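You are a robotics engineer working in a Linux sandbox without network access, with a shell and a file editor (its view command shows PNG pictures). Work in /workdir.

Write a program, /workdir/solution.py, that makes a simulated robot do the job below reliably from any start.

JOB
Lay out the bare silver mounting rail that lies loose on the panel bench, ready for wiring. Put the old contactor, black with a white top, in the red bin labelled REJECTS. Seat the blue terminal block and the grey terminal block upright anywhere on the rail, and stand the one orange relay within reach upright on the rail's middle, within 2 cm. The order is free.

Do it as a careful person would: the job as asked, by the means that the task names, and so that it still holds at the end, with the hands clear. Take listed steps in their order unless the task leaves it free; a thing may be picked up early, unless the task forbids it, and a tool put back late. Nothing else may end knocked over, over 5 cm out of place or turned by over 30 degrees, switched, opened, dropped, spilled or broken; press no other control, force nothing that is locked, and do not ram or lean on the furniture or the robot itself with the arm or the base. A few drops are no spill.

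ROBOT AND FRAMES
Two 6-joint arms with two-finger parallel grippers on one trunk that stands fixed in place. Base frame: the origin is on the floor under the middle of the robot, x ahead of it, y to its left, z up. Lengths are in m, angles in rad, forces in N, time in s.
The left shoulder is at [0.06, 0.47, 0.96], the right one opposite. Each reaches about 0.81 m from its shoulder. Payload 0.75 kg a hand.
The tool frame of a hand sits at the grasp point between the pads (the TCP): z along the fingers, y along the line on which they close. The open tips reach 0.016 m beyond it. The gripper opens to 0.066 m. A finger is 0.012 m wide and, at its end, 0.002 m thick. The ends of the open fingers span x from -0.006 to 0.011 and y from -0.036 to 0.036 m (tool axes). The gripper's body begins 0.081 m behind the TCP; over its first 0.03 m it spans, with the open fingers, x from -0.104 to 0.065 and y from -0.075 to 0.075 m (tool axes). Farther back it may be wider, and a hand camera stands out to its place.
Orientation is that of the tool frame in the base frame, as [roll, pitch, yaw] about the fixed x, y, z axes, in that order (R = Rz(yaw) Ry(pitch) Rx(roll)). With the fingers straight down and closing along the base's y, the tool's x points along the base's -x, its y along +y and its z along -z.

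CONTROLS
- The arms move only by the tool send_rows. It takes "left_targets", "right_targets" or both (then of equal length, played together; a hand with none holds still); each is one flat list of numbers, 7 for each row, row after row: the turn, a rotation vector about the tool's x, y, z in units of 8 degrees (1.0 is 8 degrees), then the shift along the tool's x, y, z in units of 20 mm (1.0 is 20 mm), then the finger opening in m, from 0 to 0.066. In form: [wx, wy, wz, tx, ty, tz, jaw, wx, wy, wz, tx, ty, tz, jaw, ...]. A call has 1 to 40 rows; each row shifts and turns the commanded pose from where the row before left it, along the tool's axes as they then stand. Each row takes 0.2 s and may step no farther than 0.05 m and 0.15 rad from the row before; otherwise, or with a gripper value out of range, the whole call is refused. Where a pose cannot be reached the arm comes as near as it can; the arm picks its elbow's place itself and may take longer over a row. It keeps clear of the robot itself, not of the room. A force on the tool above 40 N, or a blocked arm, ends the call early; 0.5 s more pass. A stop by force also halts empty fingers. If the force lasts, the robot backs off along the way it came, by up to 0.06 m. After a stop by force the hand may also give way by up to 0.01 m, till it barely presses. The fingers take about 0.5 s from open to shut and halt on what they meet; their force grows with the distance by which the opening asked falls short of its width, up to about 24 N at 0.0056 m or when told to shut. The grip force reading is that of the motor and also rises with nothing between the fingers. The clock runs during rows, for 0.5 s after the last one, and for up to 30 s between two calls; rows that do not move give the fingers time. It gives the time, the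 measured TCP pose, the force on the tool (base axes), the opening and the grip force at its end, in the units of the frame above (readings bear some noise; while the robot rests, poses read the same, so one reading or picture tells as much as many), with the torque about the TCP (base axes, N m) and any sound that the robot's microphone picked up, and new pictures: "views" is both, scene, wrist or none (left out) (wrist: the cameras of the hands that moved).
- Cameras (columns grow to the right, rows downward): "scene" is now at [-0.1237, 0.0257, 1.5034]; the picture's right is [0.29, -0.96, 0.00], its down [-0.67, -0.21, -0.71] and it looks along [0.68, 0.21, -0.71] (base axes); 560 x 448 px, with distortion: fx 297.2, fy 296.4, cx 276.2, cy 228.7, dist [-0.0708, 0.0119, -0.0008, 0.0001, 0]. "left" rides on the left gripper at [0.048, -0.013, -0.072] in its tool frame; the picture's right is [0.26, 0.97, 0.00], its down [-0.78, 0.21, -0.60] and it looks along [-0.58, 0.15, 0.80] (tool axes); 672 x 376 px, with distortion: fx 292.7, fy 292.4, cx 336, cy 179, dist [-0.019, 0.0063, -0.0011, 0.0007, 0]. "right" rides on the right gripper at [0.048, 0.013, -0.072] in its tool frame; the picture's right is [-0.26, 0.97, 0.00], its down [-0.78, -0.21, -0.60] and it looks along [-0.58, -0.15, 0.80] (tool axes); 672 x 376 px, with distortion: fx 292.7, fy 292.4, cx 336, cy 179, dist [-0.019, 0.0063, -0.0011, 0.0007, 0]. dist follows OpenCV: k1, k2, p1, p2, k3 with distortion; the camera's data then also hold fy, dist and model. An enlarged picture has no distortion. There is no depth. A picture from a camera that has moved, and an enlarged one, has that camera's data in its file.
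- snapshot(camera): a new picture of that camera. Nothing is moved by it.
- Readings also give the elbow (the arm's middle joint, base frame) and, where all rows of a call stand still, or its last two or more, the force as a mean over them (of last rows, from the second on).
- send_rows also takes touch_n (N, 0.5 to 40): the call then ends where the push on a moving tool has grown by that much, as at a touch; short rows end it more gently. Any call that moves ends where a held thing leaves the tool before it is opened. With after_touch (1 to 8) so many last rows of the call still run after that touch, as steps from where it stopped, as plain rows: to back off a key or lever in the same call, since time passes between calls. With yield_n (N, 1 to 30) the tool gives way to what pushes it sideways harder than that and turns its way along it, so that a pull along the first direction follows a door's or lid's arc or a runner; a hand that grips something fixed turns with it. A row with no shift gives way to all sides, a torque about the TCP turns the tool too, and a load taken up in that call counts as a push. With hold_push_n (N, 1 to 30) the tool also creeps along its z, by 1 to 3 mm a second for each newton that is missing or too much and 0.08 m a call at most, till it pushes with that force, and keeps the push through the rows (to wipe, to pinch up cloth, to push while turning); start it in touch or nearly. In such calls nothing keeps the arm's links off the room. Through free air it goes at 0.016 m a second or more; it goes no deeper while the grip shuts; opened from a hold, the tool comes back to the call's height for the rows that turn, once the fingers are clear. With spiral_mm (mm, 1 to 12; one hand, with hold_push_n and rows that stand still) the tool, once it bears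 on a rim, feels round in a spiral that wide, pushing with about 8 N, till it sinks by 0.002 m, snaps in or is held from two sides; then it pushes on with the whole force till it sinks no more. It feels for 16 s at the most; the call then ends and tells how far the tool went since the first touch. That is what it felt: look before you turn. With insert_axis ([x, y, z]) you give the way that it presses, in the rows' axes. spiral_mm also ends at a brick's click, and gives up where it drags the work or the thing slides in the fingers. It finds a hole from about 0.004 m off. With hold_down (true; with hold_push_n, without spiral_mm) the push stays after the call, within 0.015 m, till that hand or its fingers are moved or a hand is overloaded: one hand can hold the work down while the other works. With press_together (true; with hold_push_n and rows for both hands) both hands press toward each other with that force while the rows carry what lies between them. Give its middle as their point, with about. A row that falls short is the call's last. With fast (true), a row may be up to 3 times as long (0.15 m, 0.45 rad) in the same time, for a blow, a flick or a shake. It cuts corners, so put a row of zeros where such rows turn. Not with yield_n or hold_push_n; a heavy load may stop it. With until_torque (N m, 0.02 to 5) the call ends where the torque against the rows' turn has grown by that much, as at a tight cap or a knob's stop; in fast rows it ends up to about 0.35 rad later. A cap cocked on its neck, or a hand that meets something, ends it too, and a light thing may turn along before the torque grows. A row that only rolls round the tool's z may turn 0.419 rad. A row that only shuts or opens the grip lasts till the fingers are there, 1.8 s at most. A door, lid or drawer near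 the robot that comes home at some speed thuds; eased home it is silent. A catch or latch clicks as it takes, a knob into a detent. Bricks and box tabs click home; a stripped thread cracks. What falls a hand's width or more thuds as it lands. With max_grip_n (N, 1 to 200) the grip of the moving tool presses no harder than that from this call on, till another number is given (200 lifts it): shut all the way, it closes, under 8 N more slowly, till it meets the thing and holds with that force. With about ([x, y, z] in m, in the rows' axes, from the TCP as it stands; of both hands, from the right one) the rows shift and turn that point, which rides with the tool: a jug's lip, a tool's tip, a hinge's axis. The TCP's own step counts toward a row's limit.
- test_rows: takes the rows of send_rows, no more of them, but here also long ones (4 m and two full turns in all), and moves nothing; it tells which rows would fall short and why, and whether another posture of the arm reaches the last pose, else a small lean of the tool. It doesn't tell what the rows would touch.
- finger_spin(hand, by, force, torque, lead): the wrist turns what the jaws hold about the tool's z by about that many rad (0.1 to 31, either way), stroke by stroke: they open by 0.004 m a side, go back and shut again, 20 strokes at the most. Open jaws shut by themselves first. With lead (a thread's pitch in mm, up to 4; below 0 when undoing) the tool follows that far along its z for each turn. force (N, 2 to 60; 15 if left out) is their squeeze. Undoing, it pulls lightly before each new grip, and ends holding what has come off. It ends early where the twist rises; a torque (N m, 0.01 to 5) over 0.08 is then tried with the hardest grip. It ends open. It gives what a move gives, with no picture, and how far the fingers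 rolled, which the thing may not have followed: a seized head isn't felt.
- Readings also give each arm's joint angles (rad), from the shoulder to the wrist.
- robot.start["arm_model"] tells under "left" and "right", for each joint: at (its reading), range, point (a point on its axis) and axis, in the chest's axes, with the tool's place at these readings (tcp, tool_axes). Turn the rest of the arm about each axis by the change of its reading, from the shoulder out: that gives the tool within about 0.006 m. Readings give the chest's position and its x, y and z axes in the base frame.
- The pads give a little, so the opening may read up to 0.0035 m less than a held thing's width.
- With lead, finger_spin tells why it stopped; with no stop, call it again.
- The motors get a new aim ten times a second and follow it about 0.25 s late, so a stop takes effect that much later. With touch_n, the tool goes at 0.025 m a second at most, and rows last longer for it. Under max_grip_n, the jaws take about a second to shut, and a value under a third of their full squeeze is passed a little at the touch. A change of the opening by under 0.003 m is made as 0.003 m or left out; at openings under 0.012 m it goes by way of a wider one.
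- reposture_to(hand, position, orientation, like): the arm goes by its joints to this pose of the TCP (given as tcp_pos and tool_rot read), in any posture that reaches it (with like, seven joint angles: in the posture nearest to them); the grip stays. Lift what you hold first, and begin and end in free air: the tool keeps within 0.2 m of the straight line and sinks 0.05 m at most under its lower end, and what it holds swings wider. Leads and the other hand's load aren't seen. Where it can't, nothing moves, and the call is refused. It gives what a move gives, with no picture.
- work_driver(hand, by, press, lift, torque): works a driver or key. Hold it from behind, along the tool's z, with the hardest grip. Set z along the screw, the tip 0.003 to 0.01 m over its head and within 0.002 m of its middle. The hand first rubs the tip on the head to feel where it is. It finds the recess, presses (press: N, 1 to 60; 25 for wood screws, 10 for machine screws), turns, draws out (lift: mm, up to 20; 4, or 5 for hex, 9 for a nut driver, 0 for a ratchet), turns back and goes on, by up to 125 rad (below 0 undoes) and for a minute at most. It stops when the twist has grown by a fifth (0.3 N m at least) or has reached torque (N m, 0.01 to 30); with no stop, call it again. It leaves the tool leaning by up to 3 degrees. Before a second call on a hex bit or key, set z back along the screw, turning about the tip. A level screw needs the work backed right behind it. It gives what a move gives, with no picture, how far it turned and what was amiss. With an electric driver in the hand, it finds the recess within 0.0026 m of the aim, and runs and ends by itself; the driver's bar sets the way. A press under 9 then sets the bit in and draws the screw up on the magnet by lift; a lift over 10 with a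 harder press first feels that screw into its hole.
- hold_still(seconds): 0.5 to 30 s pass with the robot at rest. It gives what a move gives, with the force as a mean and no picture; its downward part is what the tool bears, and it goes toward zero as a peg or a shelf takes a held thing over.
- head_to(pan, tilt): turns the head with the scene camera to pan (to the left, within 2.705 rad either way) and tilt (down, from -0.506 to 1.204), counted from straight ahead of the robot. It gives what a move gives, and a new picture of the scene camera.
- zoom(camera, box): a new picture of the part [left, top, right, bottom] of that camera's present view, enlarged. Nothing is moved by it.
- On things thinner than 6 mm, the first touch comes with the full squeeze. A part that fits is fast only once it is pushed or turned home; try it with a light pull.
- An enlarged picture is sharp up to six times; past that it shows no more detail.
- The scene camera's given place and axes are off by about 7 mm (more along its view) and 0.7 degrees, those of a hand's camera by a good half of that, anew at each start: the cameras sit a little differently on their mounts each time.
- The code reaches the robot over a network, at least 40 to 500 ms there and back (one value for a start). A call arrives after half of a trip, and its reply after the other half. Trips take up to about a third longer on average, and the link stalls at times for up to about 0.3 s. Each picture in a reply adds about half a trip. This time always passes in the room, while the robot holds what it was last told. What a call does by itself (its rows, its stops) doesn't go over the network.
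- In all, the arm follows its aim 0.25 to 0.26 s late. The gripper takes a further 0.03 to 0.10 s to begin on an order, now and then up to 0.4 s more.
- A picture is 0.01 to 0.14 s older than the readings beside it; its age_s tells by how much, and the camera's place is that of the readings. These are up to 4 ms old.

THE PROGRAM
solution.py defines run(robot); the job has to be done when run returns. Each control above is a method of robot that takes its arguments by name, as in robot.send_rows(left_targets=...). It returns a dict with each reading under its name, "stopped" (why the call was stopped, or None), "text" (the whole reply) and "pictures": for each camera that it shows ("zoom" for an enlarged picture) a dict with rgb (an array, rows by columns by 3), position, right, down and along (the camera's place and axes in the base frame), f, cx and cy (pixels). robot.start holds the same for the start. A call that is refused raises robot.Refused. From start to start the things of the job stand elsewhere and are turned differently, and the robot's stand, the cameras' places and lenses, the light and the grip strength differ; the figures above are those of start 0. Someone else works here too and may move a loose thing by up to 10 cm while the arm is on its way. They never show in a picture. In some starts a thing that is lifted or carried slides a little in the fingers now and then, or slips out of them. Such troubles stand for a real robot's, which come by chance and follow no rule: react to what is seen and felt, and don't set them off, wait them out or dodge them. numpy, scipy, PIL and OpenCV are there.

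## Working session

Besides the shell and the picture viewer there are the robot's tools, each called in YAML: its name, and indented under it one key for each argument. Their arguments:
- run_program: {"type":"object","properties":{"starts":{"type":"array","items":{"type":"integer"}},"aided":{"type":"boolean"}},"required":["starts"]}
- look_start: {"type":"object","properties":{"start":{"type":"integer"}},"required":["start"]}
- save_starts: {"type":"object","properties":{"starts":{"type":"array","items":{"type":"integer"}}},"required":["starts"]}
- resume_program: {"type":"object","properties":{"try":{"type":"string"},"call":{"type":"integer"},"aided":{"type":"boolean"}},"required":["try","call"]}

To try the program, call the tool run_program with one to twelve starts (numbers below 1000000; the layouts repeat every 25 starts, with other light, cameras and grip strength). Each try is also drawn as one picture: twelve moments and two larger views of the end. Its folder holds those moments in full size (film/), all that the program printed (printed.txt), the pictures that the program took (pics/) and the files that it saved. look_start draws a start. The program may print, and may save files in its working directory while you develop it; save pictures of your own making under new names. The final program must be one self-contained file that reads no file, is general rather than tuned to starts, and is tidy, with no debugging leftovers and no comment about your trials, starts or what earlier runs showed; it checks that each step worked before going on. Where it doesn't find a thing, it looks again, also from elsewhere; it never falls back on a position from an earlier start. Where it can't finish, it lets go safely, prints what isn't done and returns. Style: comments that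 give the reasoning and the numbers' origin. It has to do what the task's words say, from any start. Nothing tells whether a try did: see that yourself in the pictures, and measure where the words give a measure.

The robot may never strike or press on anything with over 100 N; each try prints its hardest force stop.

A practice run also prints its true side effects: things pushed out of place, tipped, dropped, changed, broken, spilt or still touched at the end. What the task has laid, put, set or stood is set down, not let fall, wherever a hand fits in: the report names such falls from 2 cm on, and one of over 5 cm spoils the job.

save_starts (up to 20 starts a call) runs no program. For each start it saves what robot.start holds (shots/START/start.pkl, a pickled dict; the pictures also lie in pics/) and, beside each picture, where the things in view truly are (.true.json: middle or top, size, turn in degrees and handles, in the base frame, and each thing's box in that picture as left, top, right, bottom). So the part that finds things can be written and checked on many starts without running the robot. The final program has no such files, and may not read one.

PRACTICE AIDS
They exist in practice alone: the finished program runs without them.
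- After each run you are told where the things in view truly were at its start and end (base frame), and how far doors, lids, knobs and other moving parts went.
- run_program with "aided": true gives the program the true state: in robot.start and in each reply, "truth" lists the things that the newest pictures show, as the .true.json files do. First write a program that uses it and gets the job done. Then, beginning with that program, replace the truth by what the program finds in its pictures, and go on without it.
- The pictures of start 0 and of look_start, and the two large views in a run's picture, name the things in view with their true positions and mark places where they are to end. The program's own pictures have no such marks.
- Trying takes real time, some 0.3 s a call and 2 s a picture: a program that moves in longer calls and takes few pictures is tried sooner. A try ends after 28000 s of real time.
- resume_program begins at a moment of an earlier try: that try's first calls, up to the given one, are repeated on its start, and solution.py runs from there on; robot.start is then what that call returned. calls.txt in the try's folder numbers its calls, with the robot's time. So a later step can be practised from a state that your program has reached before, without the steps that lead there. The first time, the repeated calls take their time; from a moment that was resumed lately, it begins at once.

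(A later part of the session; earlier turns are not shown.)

View /workdir/dev/m1.png

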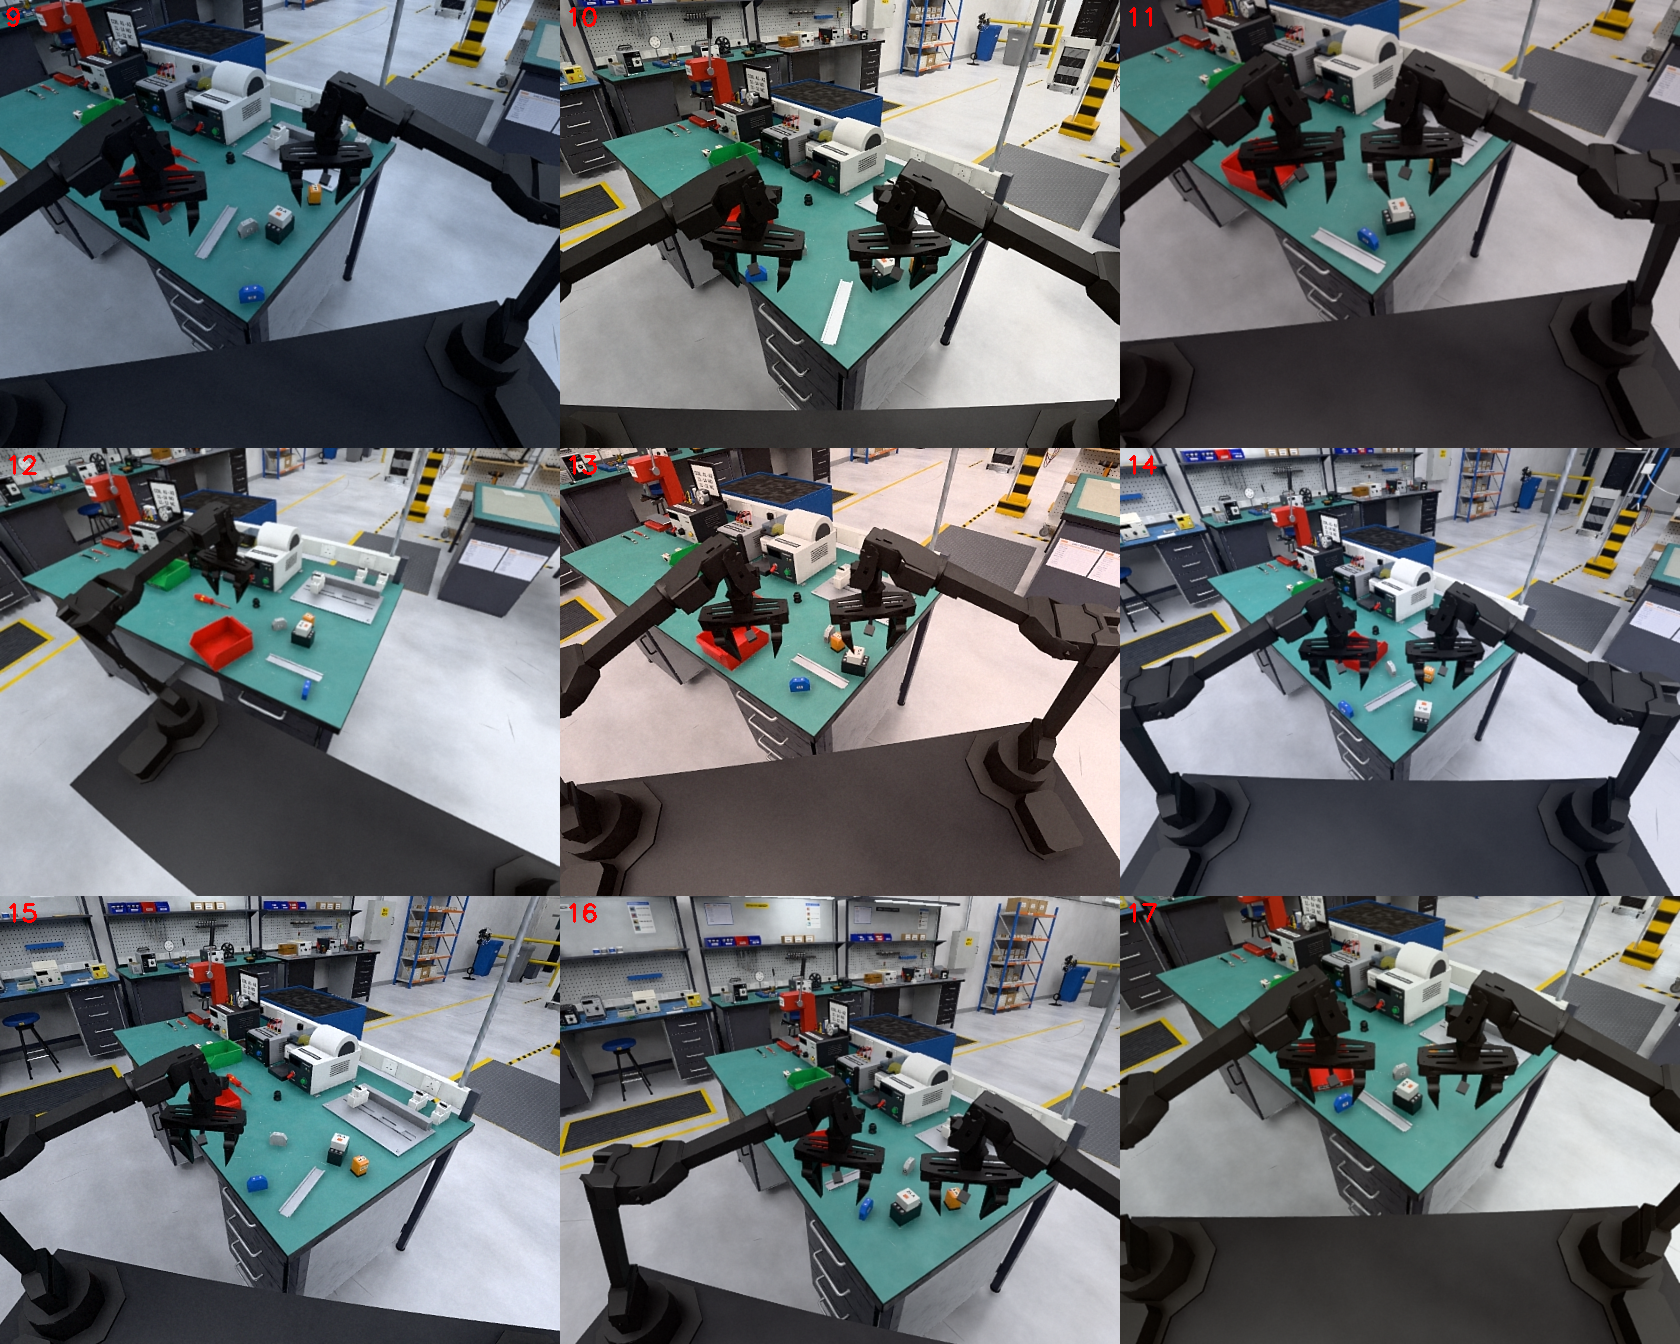

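```bash
cd /workdir; cat > solution.py <<'E'
import numpy as np, cv2, pickle
from scipy.spatial.transform import Rotation as Rot
def pose(r,h):
    return np.array(r[h+'_tcp_pos']), Rot.from_euler('xyz',r[h+'_tool_rot']).as_matrix()
def rows(p0,R0,p1,R1,jaw,step=0.03,ang=0.12):
    rv=Rot.from_matrix(R0.T@R1).as_rotvec()
    n=int(max(1,np.ceil(np.linalg.norm(p1-p0)/step),np.ceil(np.linalg.norm(rv)/ang)))
    out=[];R=R0
    for i in range(n):
        out+=list(rv/n/np.radians(8))+list(R.T@(p1-p0)/n/0.02)+[jaw]
        R=R@Rot.from_rotvec(rv/n).as_matrix()
    return [float(v) for v in out]
def proj(pic,P):
    d=np.array(P)-pic['position']
    x,y,z=d@pic['right'],d@pic['down'],d@pic['along']
    x/=z;y/=z;r2=x*x+y*y;k=pic.get('dist',[0]*5);s=1+k[0]*r2+k[1]*r2*r2
    return pic['cx']+pic['f']*x*s,pic['cy']+pic['f']*y*s
def run(robot):
    r=robot.start
    print(r['truth'])
    D=np.diag([-1.,1,-1])
    for h,s in(('left',1),('right',-1)):
        p,R=pose(r,h)
        tgt=np.array([0.25,0.55*s,1.15])
        r=robot.send_rows(**{h+'_targets':rows(p,R,tgt,D,0.066)})
        print(r['text'])
    r=robot.head_to(pan=0.0,tilt=0.8)
    print(r['text']); print(r['truth'])
    pic=r['pictures']['scene']
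    for t in r['truth'] if isinstance(r['truth'],list) else r['truth']['things']:
        u,v=proj(pic,t.get('centre',t.get('top')))
        z=robot.zoom(camera='scene',box=[int(u-45),int(v-36),int(u+45),int(v+36)])
        print(t['name'],z['text'],{k:(v if k!='rgb' else v.shape) for k,v in z['pictures']['zoom'].items()})
    # zero rows: does the command restart from the reading?
    for i in range(3):
        r=robot.send_rows(left_targets=[0,0,0,0,0,0,0.066]*2)
        print(r['t'],r['left_tcp_pos'],r['left_tool_rot'])
    for i in range(3):
        r=robot.send_rows(left_targets=[0,0,0,0,0,-0.1,0.066])
        print(r['t'],r['left_tcp_pos'],r['left_tool_rot'])
    p,R=pose(r,'left')
    print(robot.test_rows(left_targets=rows(p,R,np.array([0.7,0,0.9]),D,0.066,step=0.1)))
    for tgt in ([0.36,0.10,1.05],[0.38,0.04,0.98],[0.38,0.04,0.93]):
        p,R=pose(r,'left')
        Rt=Rot.from_euler('z',-45,degrees=True).as_matrix()@Rot.from_euler('y',-20,degrees=True).as_matrix()@D
        r=robot.send_rows(left_targets=rows(p,R,np.array(tgt),Rt,0.066),views='both')
        print(tgt,Rot.from_matrix(Rt).as_euler('xyz'),r['text'])
        z=robot.zoom(camera='left',box=[200,80,500,300])
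        print(z['text'],{k:(v if k!='rgb' else v.shape) for k,v in z['pictures']['zoom'].items()})
E
```

```text
(no output)
```

run_program:
  starts: [7]
  aided: true

```text
start 7: the program ran to its end; ended at 29 s after 22 calls; force stops 0; side effects: none; picture: runs/004_start7/film.png
truly, at the start (base frame, m): contactor middle [0.426, -0.112, 0.9], turned 79.0 degrees; rejects bin top [0.71, 0.202, 0.863], turned -137.0 degrees; terminal block middle [0.474, 0.125, 0.882], turned 113.0 degrees; mounting rail middle [0.37, -0.013, 0.864], turned 36.0 degrees; terminal block middle [0.574, 0.011, 0.882], turned -90.0 degrees; relay middle [0.629, -0.076, 0.887], turned -63.0 degrees
truly, at the end (base frame, m): contactor middle [0.426, -0.112, 0.9], turned 79.0 degrees; terminal block middle [0.474, 0.125, 0.882], turned 113.0 degrees; mounting rail middle [0.37, -0.013, 0.864], turned 36.0 degrees; terminal block middle [0.574, 0.011, 0.882], turned -90.0 degrees; relay middle [0.629, -0.076, 0.887], turned -63.0 degrees; picking bin middle [0.711, 0.201, 0.895], turned -137.0 degrees; top panel bench drawer middle [0.649, -0.096, 0.69], slid to 0.0 (shut 0.0, open 0.54)
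truly, parts that move: top panel bench drawer slides from 0 (shut) to 540 (open) mm: 0 at the start, 0 to 0 on the way, 0 at the end
6]), 'right': array([ 0.5081,  0.8574, -0.0819]), 'down': array([ 0.5263, -0.2337,  0.8175]), 'along': array([ 0.6818, -0.4585, -0.5701]), 'f': 498.3, 'cx': 312.1, 'cy': 169.4, 'age_s': 0.069, 'rgb': (378, 672, 3)}
[0.38, 0.04, 0.98] [3.14159265 0.34906585 2.35619449] t: 26.1
left_tcp_pos: [0.3814, 0.0408, 0.9814]
left_tool_rot: [3.134, 0.351, 2.348]
left_force: [-9.7, 14.7, -2.1]
left_moment: [0.24, 0.29, 0.02]
left_width: 0.0659
left_gripper_force: 0.0
left_joint angles: [0.951, 0.401, 0.0, 1.318, -0.068, 1.079, 0.178]
left_elbow: [0.16, 0.33, 1.213]
right_tcp_pos: [0.247, -0.5526, 1.1471]
right_tool_rot: [3.121, 0.005, 3.138]
right_force: [-1.6, 1.4, -1.6]
right_moment: [-0.12, -0.04, -0.09]
right_width: 0.0659
right_gripper_force: 0.0
right_joint angles: [-0.436, -0.461, 0.0, 1.721, 0.021, 1.887, -0.428]
right_elbow: [-0.013, -0.436, 1.255]
left joints allow a turn about the tool's z of: [3.142, -2.793]
chest position: [0.0001, 0.0001, 0.9599]
chest axes: [[1.0, 0.0, 0.0], [0.0, 1.0, 0.0], [0.0, 0.0, 1.0]]
head pan, tilt: [0.0, 0.801]
1.70 times; it has an f, cx and cy of its own {'position': array([0.3226, 0.0808, 1.032 ]), 'right': array([ 0.5203,  0.8499, -0.083 ]), 'down': array([ 0.5085, -0.2303,  0.8298]), 'along': array([ 0.686 , -0.4739, -0.552 ]), 'f': 498.3, 'cx': 312.1, 'cy': 169.4, 'age_s': 0.076, 'rgb': (378, 672, 3)}
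[0.38, 0.04, 0.93] [3.14159265 0.34906585 2.35619449] t: 28.3
left_tcp_pos: [0.3835, 0.0355, 0.9353]
left_tool_rot: [-3.14, 0.361, 2.356]
left_force: [1.2, -2.5, 5.4]
left_moment: [0.22, 0.23, 0.05]
left_width: 0.0659
left_gripper_force: 0.0
left_joint angles: [0.951, 0.447, 0.0, 1.403, -0.07, 0.935, 0.195]
left_elbow: [0.166, 0.3209, 1.2049]
right_tcp_pos: [0.247, -0.5527, 1.1471]
right_tool_rot: [3.121, 0.005, 3.138]
right_force: [-2.1, 2.0, -1.3]
right_moment: [-0.06, -0.05, -0.06]
right_width: 0.0659
right_gripper_force: 0.3
right_joint angles: [-0.436, -0.461, 0.0, 1.721, 0.021, 1.887, -0.428]
right_elbow: [-0.013, -0.436, 1.255]
left joints allow a turn about the tool's z of: [3.142, -2.793]
chest position: [0.0001, 0.0001, 0.9599]
chest axes: [[1.0, 0.0, 0.0], [0.0, 1.0, 0.0], [0.0, 0.0, 1.0]]
head pan, tilt: [0.0, 0.801]
1.70 times; it has an f, cx and cy of its own {'position': array([0.3241, 0.077 , 0.9848]), 'right': array([ 0.5154,  0.852 , -0.092 ]), 'down': array([ 0.5094, -0.2181,  0.8324]), 'along': array([ 0.6892, -0.4759, -0.5464]), 'f': 498.3, 'cx': 312.1, 'cy': 169.4, 'age_s': 0.094, 'rgb': (378, 672, 3)}
```

```bash
cd /workdir; ls runs/004_start7 runs/004_start7/pics; cat runs/004_start7/calls.txt | cut -c1-150; grep -v -e force -e moment -e elbow -e chest -e width -e right_ runs/004_start7/printed.txt | cut -c1-420 | sed -n 6,60p
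```

```text
runs/004_start7:
calls.txt
film
film.png
pics
printed.txt
solution.py

runs/004_start7/pics:
000_left.json
000_left.png
000_right.json
000_right.png
000_scene.json
000_scene.png
004_scene.json
004_scene.png
005_zoom.json
005_zoom.png
006_zoom.json
006_zoom.png
007_zoom.json
007_zoom.png
008_zoom.json
008_zoom.png
009_zoom.json
009_zoom.png
010_zoom.json
010_zoom.png
019_left.json
019_left.png
019_scene.json
019_scene.png
020_zoom.json
020_zoom.png
021_left.json
021_left.png
021_scene.json
021_scene.png
022_zoom.json
022_zoom.png
023_left.json
023_left.png
023_scene.json
023_scene.png
024_zoom.json
024_zoom.png
1 3.3 s send_rows
2 7.4 s send_rows
3 8.8 s head_to
4 9.3 s zoom
5 9.9 s zoom
6 10.4 s zoom
7 10.9 s zoom
8 11.5 s zoom
9 12.0 s zoom
10 13.4 s send_rows
11 14.7 s send_rows
12 16.0 s send_rows
13 17.0 s send_rows
14 18.1 s send_rows
15 19.2 s send_rows
16 19.5 s test_rows
17 23.6 s send_rows
18 24.3 s zoom
19 26.1 s send_rows
20 26.8 s zoom
21 28.3 s send_rows
22 29.0 s zoom
left joints allow a turn about the tool's z of: [2.618, -3.491]
head pan, tilt: [-0.077, 0.742]
t: 7.4
left_tcp_pos: [0.2489, 0.5533, 1.149]
left_tool_rot: [-3.129, 0.005, -3.14]
left_joint angles: [-0.428, -0.456, 0.0, 1.71, 0.014, 1.888, -0.424]
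right joints allow a turn about the tool's z of: [3.491, -2.618]
head pan, tilt: [-0.077, 0.742]
t: 8.8
left_tcp_pos: [0.249, 0.5533, 1.1492]
left_tool_rot: [-3.129, 0.005, -3.14]
left_joint angles: [-0.428, -0.456, 0.0, 1.709, 0.014, 1.888, -0.424]
head pan, tilt: [0.0, 0.801]
[{'name': 'contactor', 'centre': [0.426, -0.112, 0.9], 'size': [0.045, 0.075, 0.08], 'yaw': 79.0, 'tilt': 0, 'foot_top_z': [0.86, 0.94]}, {'name': 'rejects bin', 'top': [0.71, 0.202, 0.863], 'size': [0.135, 0.148], 'yaw': -137.0}, {'name': 'terminal block', 'centre': [0.474, 0.125, 0.882], 'size': [0.056, 0.016, 0.044], 'yaw': 113.0, 'tilt': 0, 'foot_top_z': [0.86, 0.904]}, {'name': 'mounting rail', 'centre': [0.37, 
contactor 6.13 times; it has an f, cx and cy of its own {'position': array([-0.1207,  0.    ,  1.5019]), 'right': array([-2.e-04, -1.e+00,  0.e+00]), 'down': array([-7.177e-01,  1.000e-04, -6.964e-01]), 'along': array([ 6.964e-01, -1.000e-04, -7.177e-01]), 'f': 1936.5, 'cx': 15.5, 'cy': 158.6, 'age_s': 0.089, 'rgb': (445, 560, 3)}
rejects bin 6.09 times; it has an f, cx and cy of its own {'position': array([-0.1207,  0.    ,  1.5019]), 'right': array([-2.e-04, -1.e+00,  0.e+00]), 'down': array([-7.177e-01,  1.000e-04, -6.964e-01]), 'along': array([ 6.964e-01, -1.000e-04, -7.177e-01]), 'f': 1922.4, 'cx': 663.1, 'cy': 510.8, 'age_s': 0.094, 'rgb': (445, 560, 3)}
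terminal block 6.13 times; it has an f, cx and cy of its own {'position': array([-0.1207,  0.    ,  1.5019]), 'right': array([-2.e-04, -1.e+00,  0.e+00]), 'down': array([-7.177e-01,  1.000e-04, -6.964e-01]), 'along': array([ 6.964e-01, -1.000e-04, -7.177e-01]), 'f': 1934.1, 'cx': 565.2, 'cy': 214.4, 'age_s': 0.098, 'rgb': (445, 560, 3)}
mounting rail 6.13 times; it has an f, cx and cy of its own {'position': array([-0.1207,  0.    ,  1.5019]), 'right': array([-2.e-04, -1.e+00,  0.e+00]), 'down': array([-7.177e-01,  1.000e-04, -6.964e-01]), 'along': array([ 6.964e-01, -1.000e-04, -7.177e-01]), 'f': 1934.1, 'cx': 250.2, 'cy': -1.8, 'age_s': 0.079, 'rgb': (445, 560, 3)}
terminal block 6.15 times; it has an f, cx and cy of its own {'position': array([-0.1207,  0.    ,  1.5019]), 'right': array([-2.e-04, -1.e+00,  0.e+00]), 'down': array([-7.177e-01,  1.000e-04, -6.964e-01]), 'along': array([ 6.964e-01, -1.000e-04, -7.177e-01]), 'f': 1941.3, 'cx': 305.8, 'cy': 369.4, 'age_s': 0.084, 'rgb': (445, 560, 3)}
relay 6.13 times; it has an f, cx and cy of its own {'position': array([-0.1207,  0.    ,  1.5019]), 'right': array([-2.e-04, -1.e+00,  0.e+00]), 'down': array([-7.177e-01,  1.000e-04, -6.964e-01]), 'along': array([ 6.964e-01, -1.000e-04, -7.177e-01]), 'f': 1934.1, 'cx': 126.6, 'cy': 449.7, 'age_s': 0.102, 'rgb': (445, 560, 3)}
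13.4 [0.2494, 0.5536, 1.1499] [-3.129, 0.007, -3.14]
14.7 [0.2494, 0.5536, 1.15] [-3.129, 0.007, -3.14]
16.0 [0.2495, 0.5536, 1.1501] [-3.129, 0.007, -3.14]
17.0 [0.2489, 0.5531, 1.1508] [-3.128, 0.005, -3.142]
18.1 [0.2486, 0.5527, 1.1521] [-3.128, 0.005, -3.142]
19.2 [0.2482, 0.5523, 1.1541] [-3.128, 0.005, -3.142]
{'stopped': None, 'text': 'left hand would fall short: row 6, 7, 8 (row 6: the arm is stretched; short by 0.069 m and 0.0 rad; no clear posture reaches the last pose from here)', 'left hand would fall short': 'row 6, 7, 8 (row 6: the arm is stretched; short by 0.069 m and 0.0 rad; no clear posture reaches the last pose from here)', 'truth': [{'name': 'contactor', 'centre': [0.426, -0.112, 0.9], 'size': [0.045, 0.075,
[0.36, 0.1, 1.05] [3.14159265 0.34906585 2.35619449] t: 23.6
left_tcp_pos: [0.3573, 0.1012, 1.0452]
left_tool_rot: [3.141, 0.332, 2.363]
left_joint angles: [0.911, 0.171, 0.0, 1.438, -0.047, 1.204, 0.14]
left joints allow a turn about the tool's z of: [3.142, -2.793]
head pan, tilt: [0.0, 0.801]
1.70 times; it has an f, cx and cy of its own {'position': array([0.2991, 0.1397, 1.0976]), 'right': array([ 0.5081,  0.8574, -0.0819]), 'down': array([ 0.5263, -0.2337,  0.8175]), 'along': array([ 0.6818, -0.4585, -0.5701]), 'f': 498.3, 'cx': 312.1, 'cy': 169.4, 'age_s': 0.069, 'rgb': (378, 672, 3)}
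[0.38, 0.04, 0.98] [3.14159265 0.34906585 2.35619449] t: 26.1
left_tcp_pos: [0.3814, 0.0408, 0.9814]
left_tool_rot: [3.134, 0.351, 2.348]
left_joint angles: [0.951, 0.401, 0.0, 1.318, -0.068, 1.079, 0.178]
left joints allow a turn about the tool's z of: [3.142, -2.793]
head pan, tilt: [0.0, 0.801]
1.70 times; it has an f, cx and cy of its own {'position': array([0.3226, 0.0808, 1.032 ]), 'right': array([ 0.5203,  0.8499, -0.083 ]), 'down': array([ 0.5085, -0.2303,  0.8298]), 'along': array([ 0.686 , -0.4739, -0.552 ]), 'f': 498.3, 'cx': 312.1, 'cy': 169.4, 'age_s': 0.076, 'rgb': (378, 672, 3)}
[0.38, 0.04, 0.93] [3.14159265 0.34906585 2.35619449] t: 28.3
left_tcp_pos: [0.3835, 0.0355, 0.9353]
left_tool_rot: [-3.14, 0.361, 2.356]
left_joint angles: [0.951, 0.447, 0.0, 1.403, -0.07, 0.935, 0.195]
left joints allow a turn about the tool's z of: [3.142, -2.793]
head pan, tilt: [0.0, 0.801]
1.70 times; it has an f, cx and cy of its own {'position': array([0.3241, 0.077 , 0.9848]), 'right': array([ 0.5154,  0.852 , -0.092 ]), 'down': array([ 0.5094, -0.2181,  0.8324]), 'along': array([ 0.6892, -0.4759, -0.5464]), 'f': 498.3, 'cx': 312.1, 'cy': 169.4, 'age_s': 0.094, 'rgb': (378, 672, 3)}
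```

```bash
cd /workdir; cat > dev/mont.py <<'E'
import sys,cv2,numpy as np
def mont(files,out,cols=3,w=None):
    ims=[cv2.imread(f) if isinstance(f,str) else f for f in files]
    if w: ims=[cv2.resize(i,(w,int(i.shape[0]*w/i.shape[1])),interpolation=cv2.INTER_AREA) for i in ims]
    H=max(i.shape[0] for i in ims);W=max(i.shape[1] for i in ims)
    R=(len(ims)+cols-1)//cols
    o=np.zeros((R*H,cols*W,3),np.uint8)
    for k,i in enumerate(ims):
        o[k//cols*H:k//cols*H+i.shape[0],k%cols*W:k%cols*W+i.shape[1]]=i
        if isinstance(files[k],str): cv2.putText(o,files[k].split('/')[-1][:-4],(k%cols*W+3,k//cols*H+14),0,0.5,(0,0,255),1)
    cv2.imwrite(out,o)
if __name__=='__main__':
    mont(sys.argv[3:],sys.argv[1],int(sys.argv[2]))
E
P=runs/004_start7/pics; python3 dev/mont.py dev/a.png 3 $P/00[5-9]_zoom.png $P/010_zoom.png;  python3 dev/mont.py dev/b.png 2 $P/019_left.png $P/021_left.png $P/023_left.png $P/023_scene.png
```

```text
(no output)
```

View /workdir/dev/a.png

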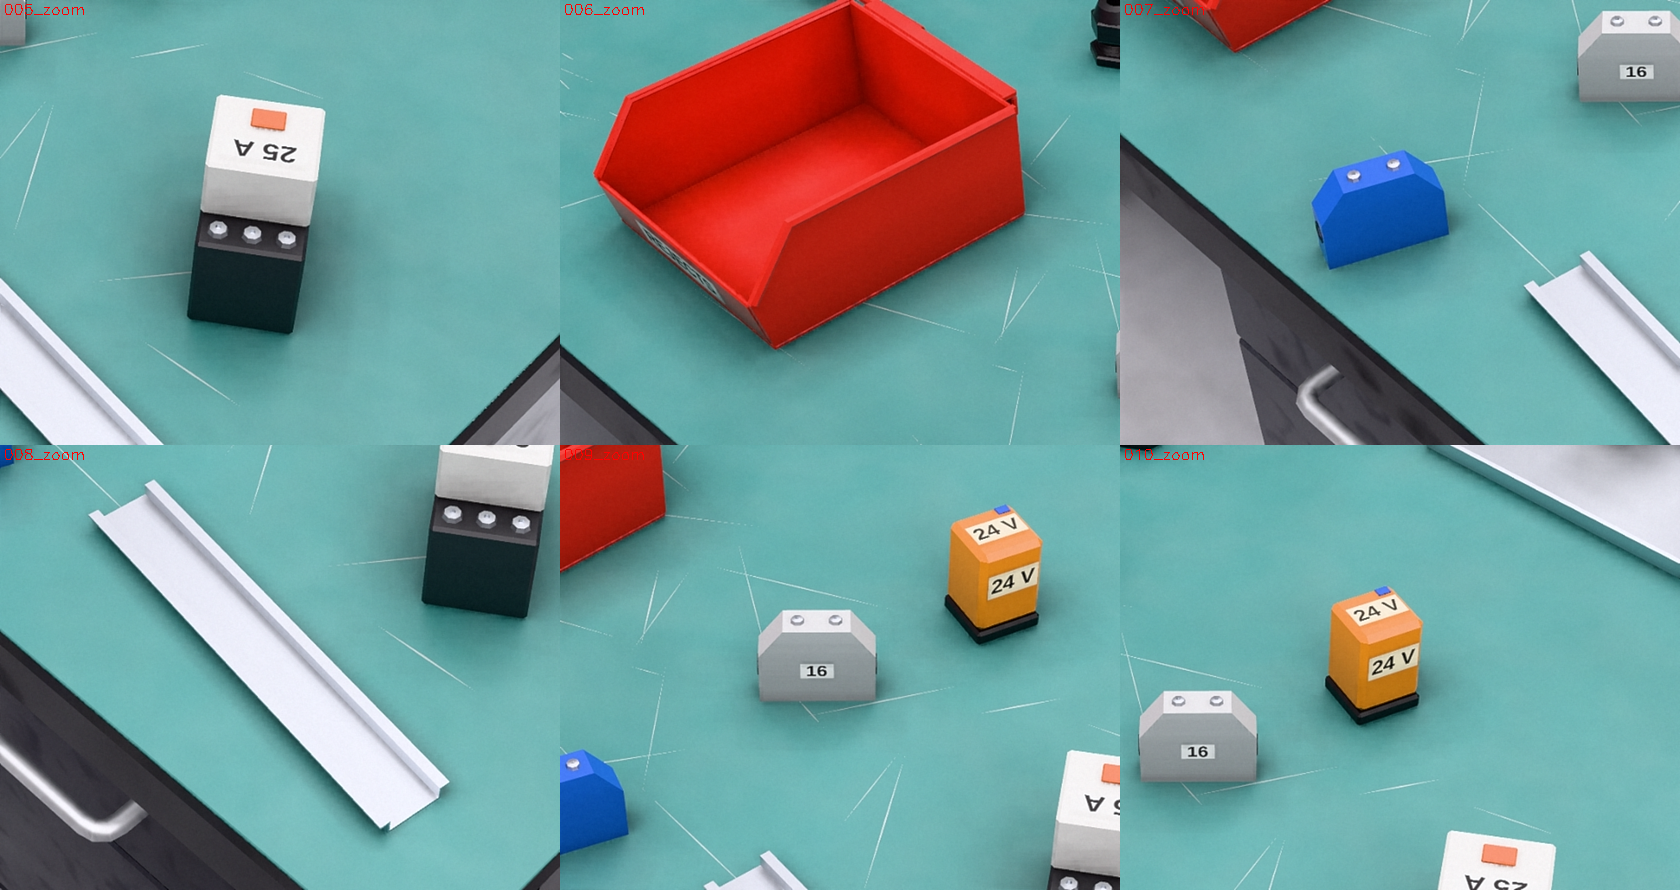

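View /workdir/dev/b.png

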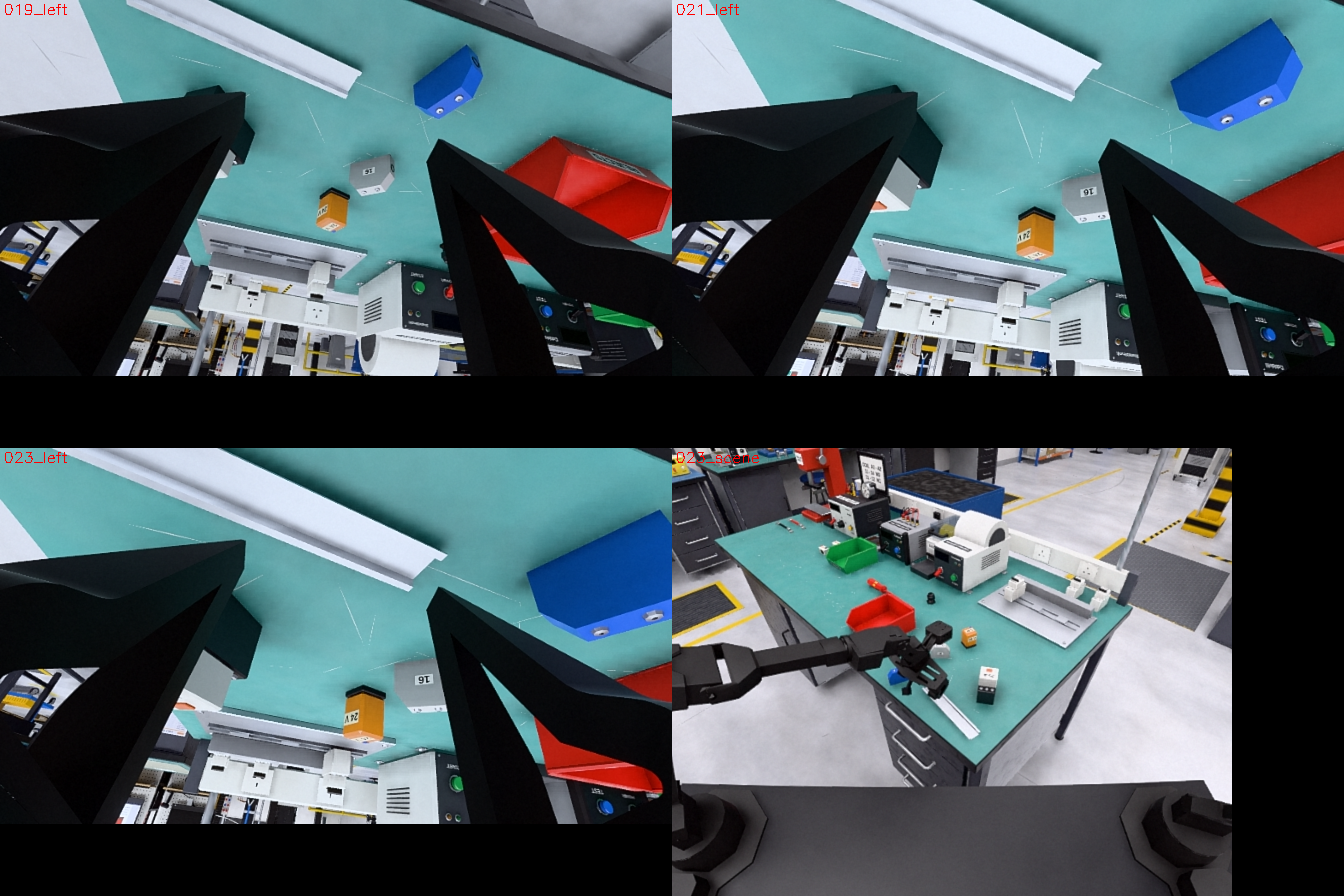

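```bash
cd /workdir; cat > dev/collect1.py <<'E'
import numpy as np, cv2, pickle
from scipy.spatial.transform import Rotation as Rot
D=np.diag([-1.,1,-1])
def pose(r,h):
    return np.array(r[h+'_tcp_pos']), Rot.from_euler('xyz',r[h+'_tool_rot']).as_matrix()
def rows(p0,R0,p1,R1,jaw,step=0.03,ang=0.12):
    rv=Rot.from_matrix(R0.T@R1).as_rotvec()
    n=int(max(1,np.ceil(np.linalg.norm(p1-p0)/step),np.ceil(np.linalg.norm(rv)/ang)))
    out=[];R=R0
    for i in range(n):
        out+=list(rv/n/np.radians(8))+list(R.T@(p1-p0)/n/0.02)+[jaw]
        R=R@Rot.from_rotvec(rv/n).as_matrix()
    return [float(v) for v in out]
def proj(pic,P):
    d=np.array(P)-pic['position']
    x,y,z=d@pic['right'],d@pic['down'],d@pic['along']
    x/=z;y/=z;r2=x*x+y*y;k=pic.get('dist',[0]*5);s=1+k[0]*r2+k[1]*r2*r2
    return pic['cx']+pic['f']*x*s,pic['cy']+pic['f']*y*s
def ori(az,tilt): return Rot.from_euler('z',az,degrees=True).as_matrix()@Rot.from_euler('y',-tilt,degrees=True).as_matrix()@D
def run(robot):
    r=robot.start
    log=[]
    cmd={h:pose(r,h) for h in('left','right')}
    def go(h,p,R,jaw=0.066,views=None,tag=''):
        kw={h+'_targets':rows(*cmd[h],np.array(p),R,jaw)+[0,0,0,0,0,0,jaw]*2}
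        if views: kw['views']=views
        r=robot.send_rows(**kw); cmd[h]=(np.array(p),R)
        log.append((tag,h,cmd[h],r))
        if r['stopped']: print(tag,r['stopped'])
        return r
    def zoom(cam,box,tag):
        z=robot.zoom(camera=cam,box=[int(b) for b in box]); log.append((tag,cam,None,z))
    go('left',[0.25,0.55,1.15],D);go('right',[0.25,-0.55,1.15],D)
    r=robot.head_to(pan=0.0,tilt=0.8); log.append(('head','scene',None,r))
    pic=r['pictures']['scene']; truth=r['truth']
    for t in truth:
        if t['name'] in('picking bin',) : continue
        u,v=proj(pic,t.get('centre',t.get('top')))
        w=55 if 'bin' in t['name'] or 'rail' in t['name'] else 45
        zoom('scene',[u-w,v-w*.8,u+w,v+w*.8],t['name'])
    if FING:
        for h,s in(('left',1),('right',-1)):
            for j in(0.066,0.045,0.03,0.016,0.0):
                go(h,[0.35,-0.0+0.55*s,1.15],ori(60*s,0),jaw=j,views='wrist',tag='finger')
            go(h,[0.25,0.55*s,1.15],D)
        for az,tl in((0,0),(-90,0),(-135,0),(-45,45),(-90,45)):
            r=go('left',[0.36,0.1,1.1],ori(az,tl),tag='g')
            u,v=proj(pic,np.array([0.36,0.1,1.1])-0.09*ori(az,tl)[:,2])
            zoom('scene',[u-110,max(v-88,0),u+110,v+88],'gripper')
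        go('left',[0.25,0.55,1.15],D)
    rail=[t for t in truth if 'rail' in t['name']][0]
    for h,s in(('left',1),('right',-1)):
        for (x,y,z,az,tl) in((0.40,0.08,1.10,-45,0),(0.42,0.04,1.02,-45,0),(0.42,0.04,1.02,0,0),(0.42,0.04,1.02,-90,0),(0.42,0.04,1.02,-135,0),(0.42,0.04,1.02,-45,20),(0.5,0.02,1.02,-45,20),(0.52,-0.02,1.02,-45,35),(0.52,0.1,1.02,0,20),(0.42,0.0,1.02,-80,25),(0.42,0.04,1.02,-45,0)):
            go(h,[x,y*s,z],ori(az*s,tl),views='wrist',tag='view')
        go(h,[0.25,0.55*s,1.15],D)
    pickle.dump((robot.start,log),open('log.pkl','wb'))
FING=True
E
cp dev/collect1.py solution.py
```

```text
(no output)
```

run_program:
  starts: [7,14]
  aided: true

```text
start 7: the program ran to its end; ended at 145 s after 56 calls; force stops 0; side effects: none; picture: runs/005_start7/film.png
truly, at the start (base frame, m): contactor middle [0.426, -0.112, 0.9], turned 79.0 degrees; rejects bin top [0.71, 0.202, 0.863], turned -137.0 degrees; terminal block middle [0.474, 0.125, 0.882], turned 113.0 degrees; mounting rail middle [0.37, -0.013, 0.864], turned 36.0 degrees; terminal block middle [0.574, 0.011, 0.882], turned -90.0 degrees; relay middle [0.629, -0.076, 0.887], turned -63.0 degrees
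truly, at the end (base frame, m): contactor middle [0.426, -0.112, 0.9], turned 79.0 degrees; terminal block middle [0.474, 0.125, 0.882], turned 113.0 degrees; mounting rail middle [0.37, -0.013, 0.864], turned 36.0 degrees; terminal block middle [0.574, 0.011, 0.882], turned -90.0 degrees; relay middle [0.629, -0.076, 0.887], turned -63.0 degrees
truly, parts that move: top panel bench drawer slides from 0 (shut) to 540 (open) mm: 0 at the start, 0 to 0 on the way, 0 at the end; marker printer print button slides from 0 (shut) to 4 (open) mm: -0 at the start, -0 to -0 on the way, -0 at the end

start 14: the program ran to its end; ended at 130 s after 56 calls; force stops 0; side effects: none; picture: runs/005_start14/film.png
truly, at the start (base frame, m): contactor middle [0.353, -0.084, 0.9], turned 76.0 degrees; rejects bin top [0.671, 0.136, 0.863], turned 61.0 degrees; terminal block middle [0.388, 0.156, 0.882], turned -130.0 degrees; mounting rail middle [0.462, 0.012, 0.864], turned 128.0 degrees; terminal block middle [0.581, 0.017, 0.882], turned 28.0 degrees; relay middle [0.542, -0.119, 0.887], turned -115.0 degrees
truly, at the end (base frame, m): contactor middle [0.353, -0.084, 0.9], turned 76.0 degrees; rejects bin top [0.671, 0.136, 0.863], turned 61.0 degrees; terminal block middle [0.388, 0.156, 0.882], turned -130.0 degrees; mounting rail middle [0.462, 0.012, 0.864], turned 128.0 degrees; terminal block middle [0.581, 0.017, 0.882], turned 28.0 degrees; relay middle [0.542, -0.119, 0.887], turned -115.0 degrees
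truly, parts that move: top panel bench drawer slides from 0 (shut) to 540 (open) mm: 0 at the start, 0 to 0 on the way, 0 at the end; marker printer print button slides from 0 (shut) to 4 (open) mm: -0 at the start, -0 to -0 on the way, -0 at the end
```

```bash
cd /workdir; ls runs/005_start7; python3 - <<'E'
import pickle,sys,cv2
sys.path.insert(0,'dev')
from mont import mont
st,log=pickle.load(open('runs/005_start7/log.pkl','rb'))
bg=lambda p:p['rgb'][:,:,::-1].copy()
mont([bg(r['pictures']['zoom']) for t,h,c,r in log if t=='gripper'],'dev/a.png',3)
f=[bg(r['pictures'][h]) for t,h,c,r in log if t=='finger']
mont([f[i] for i in (0,2,3,4,5,8)],'dev/b.png',2)
E
```

```text
calls.txt
film
film.png
log.pkl
pics
printed.txt
solution.py
```

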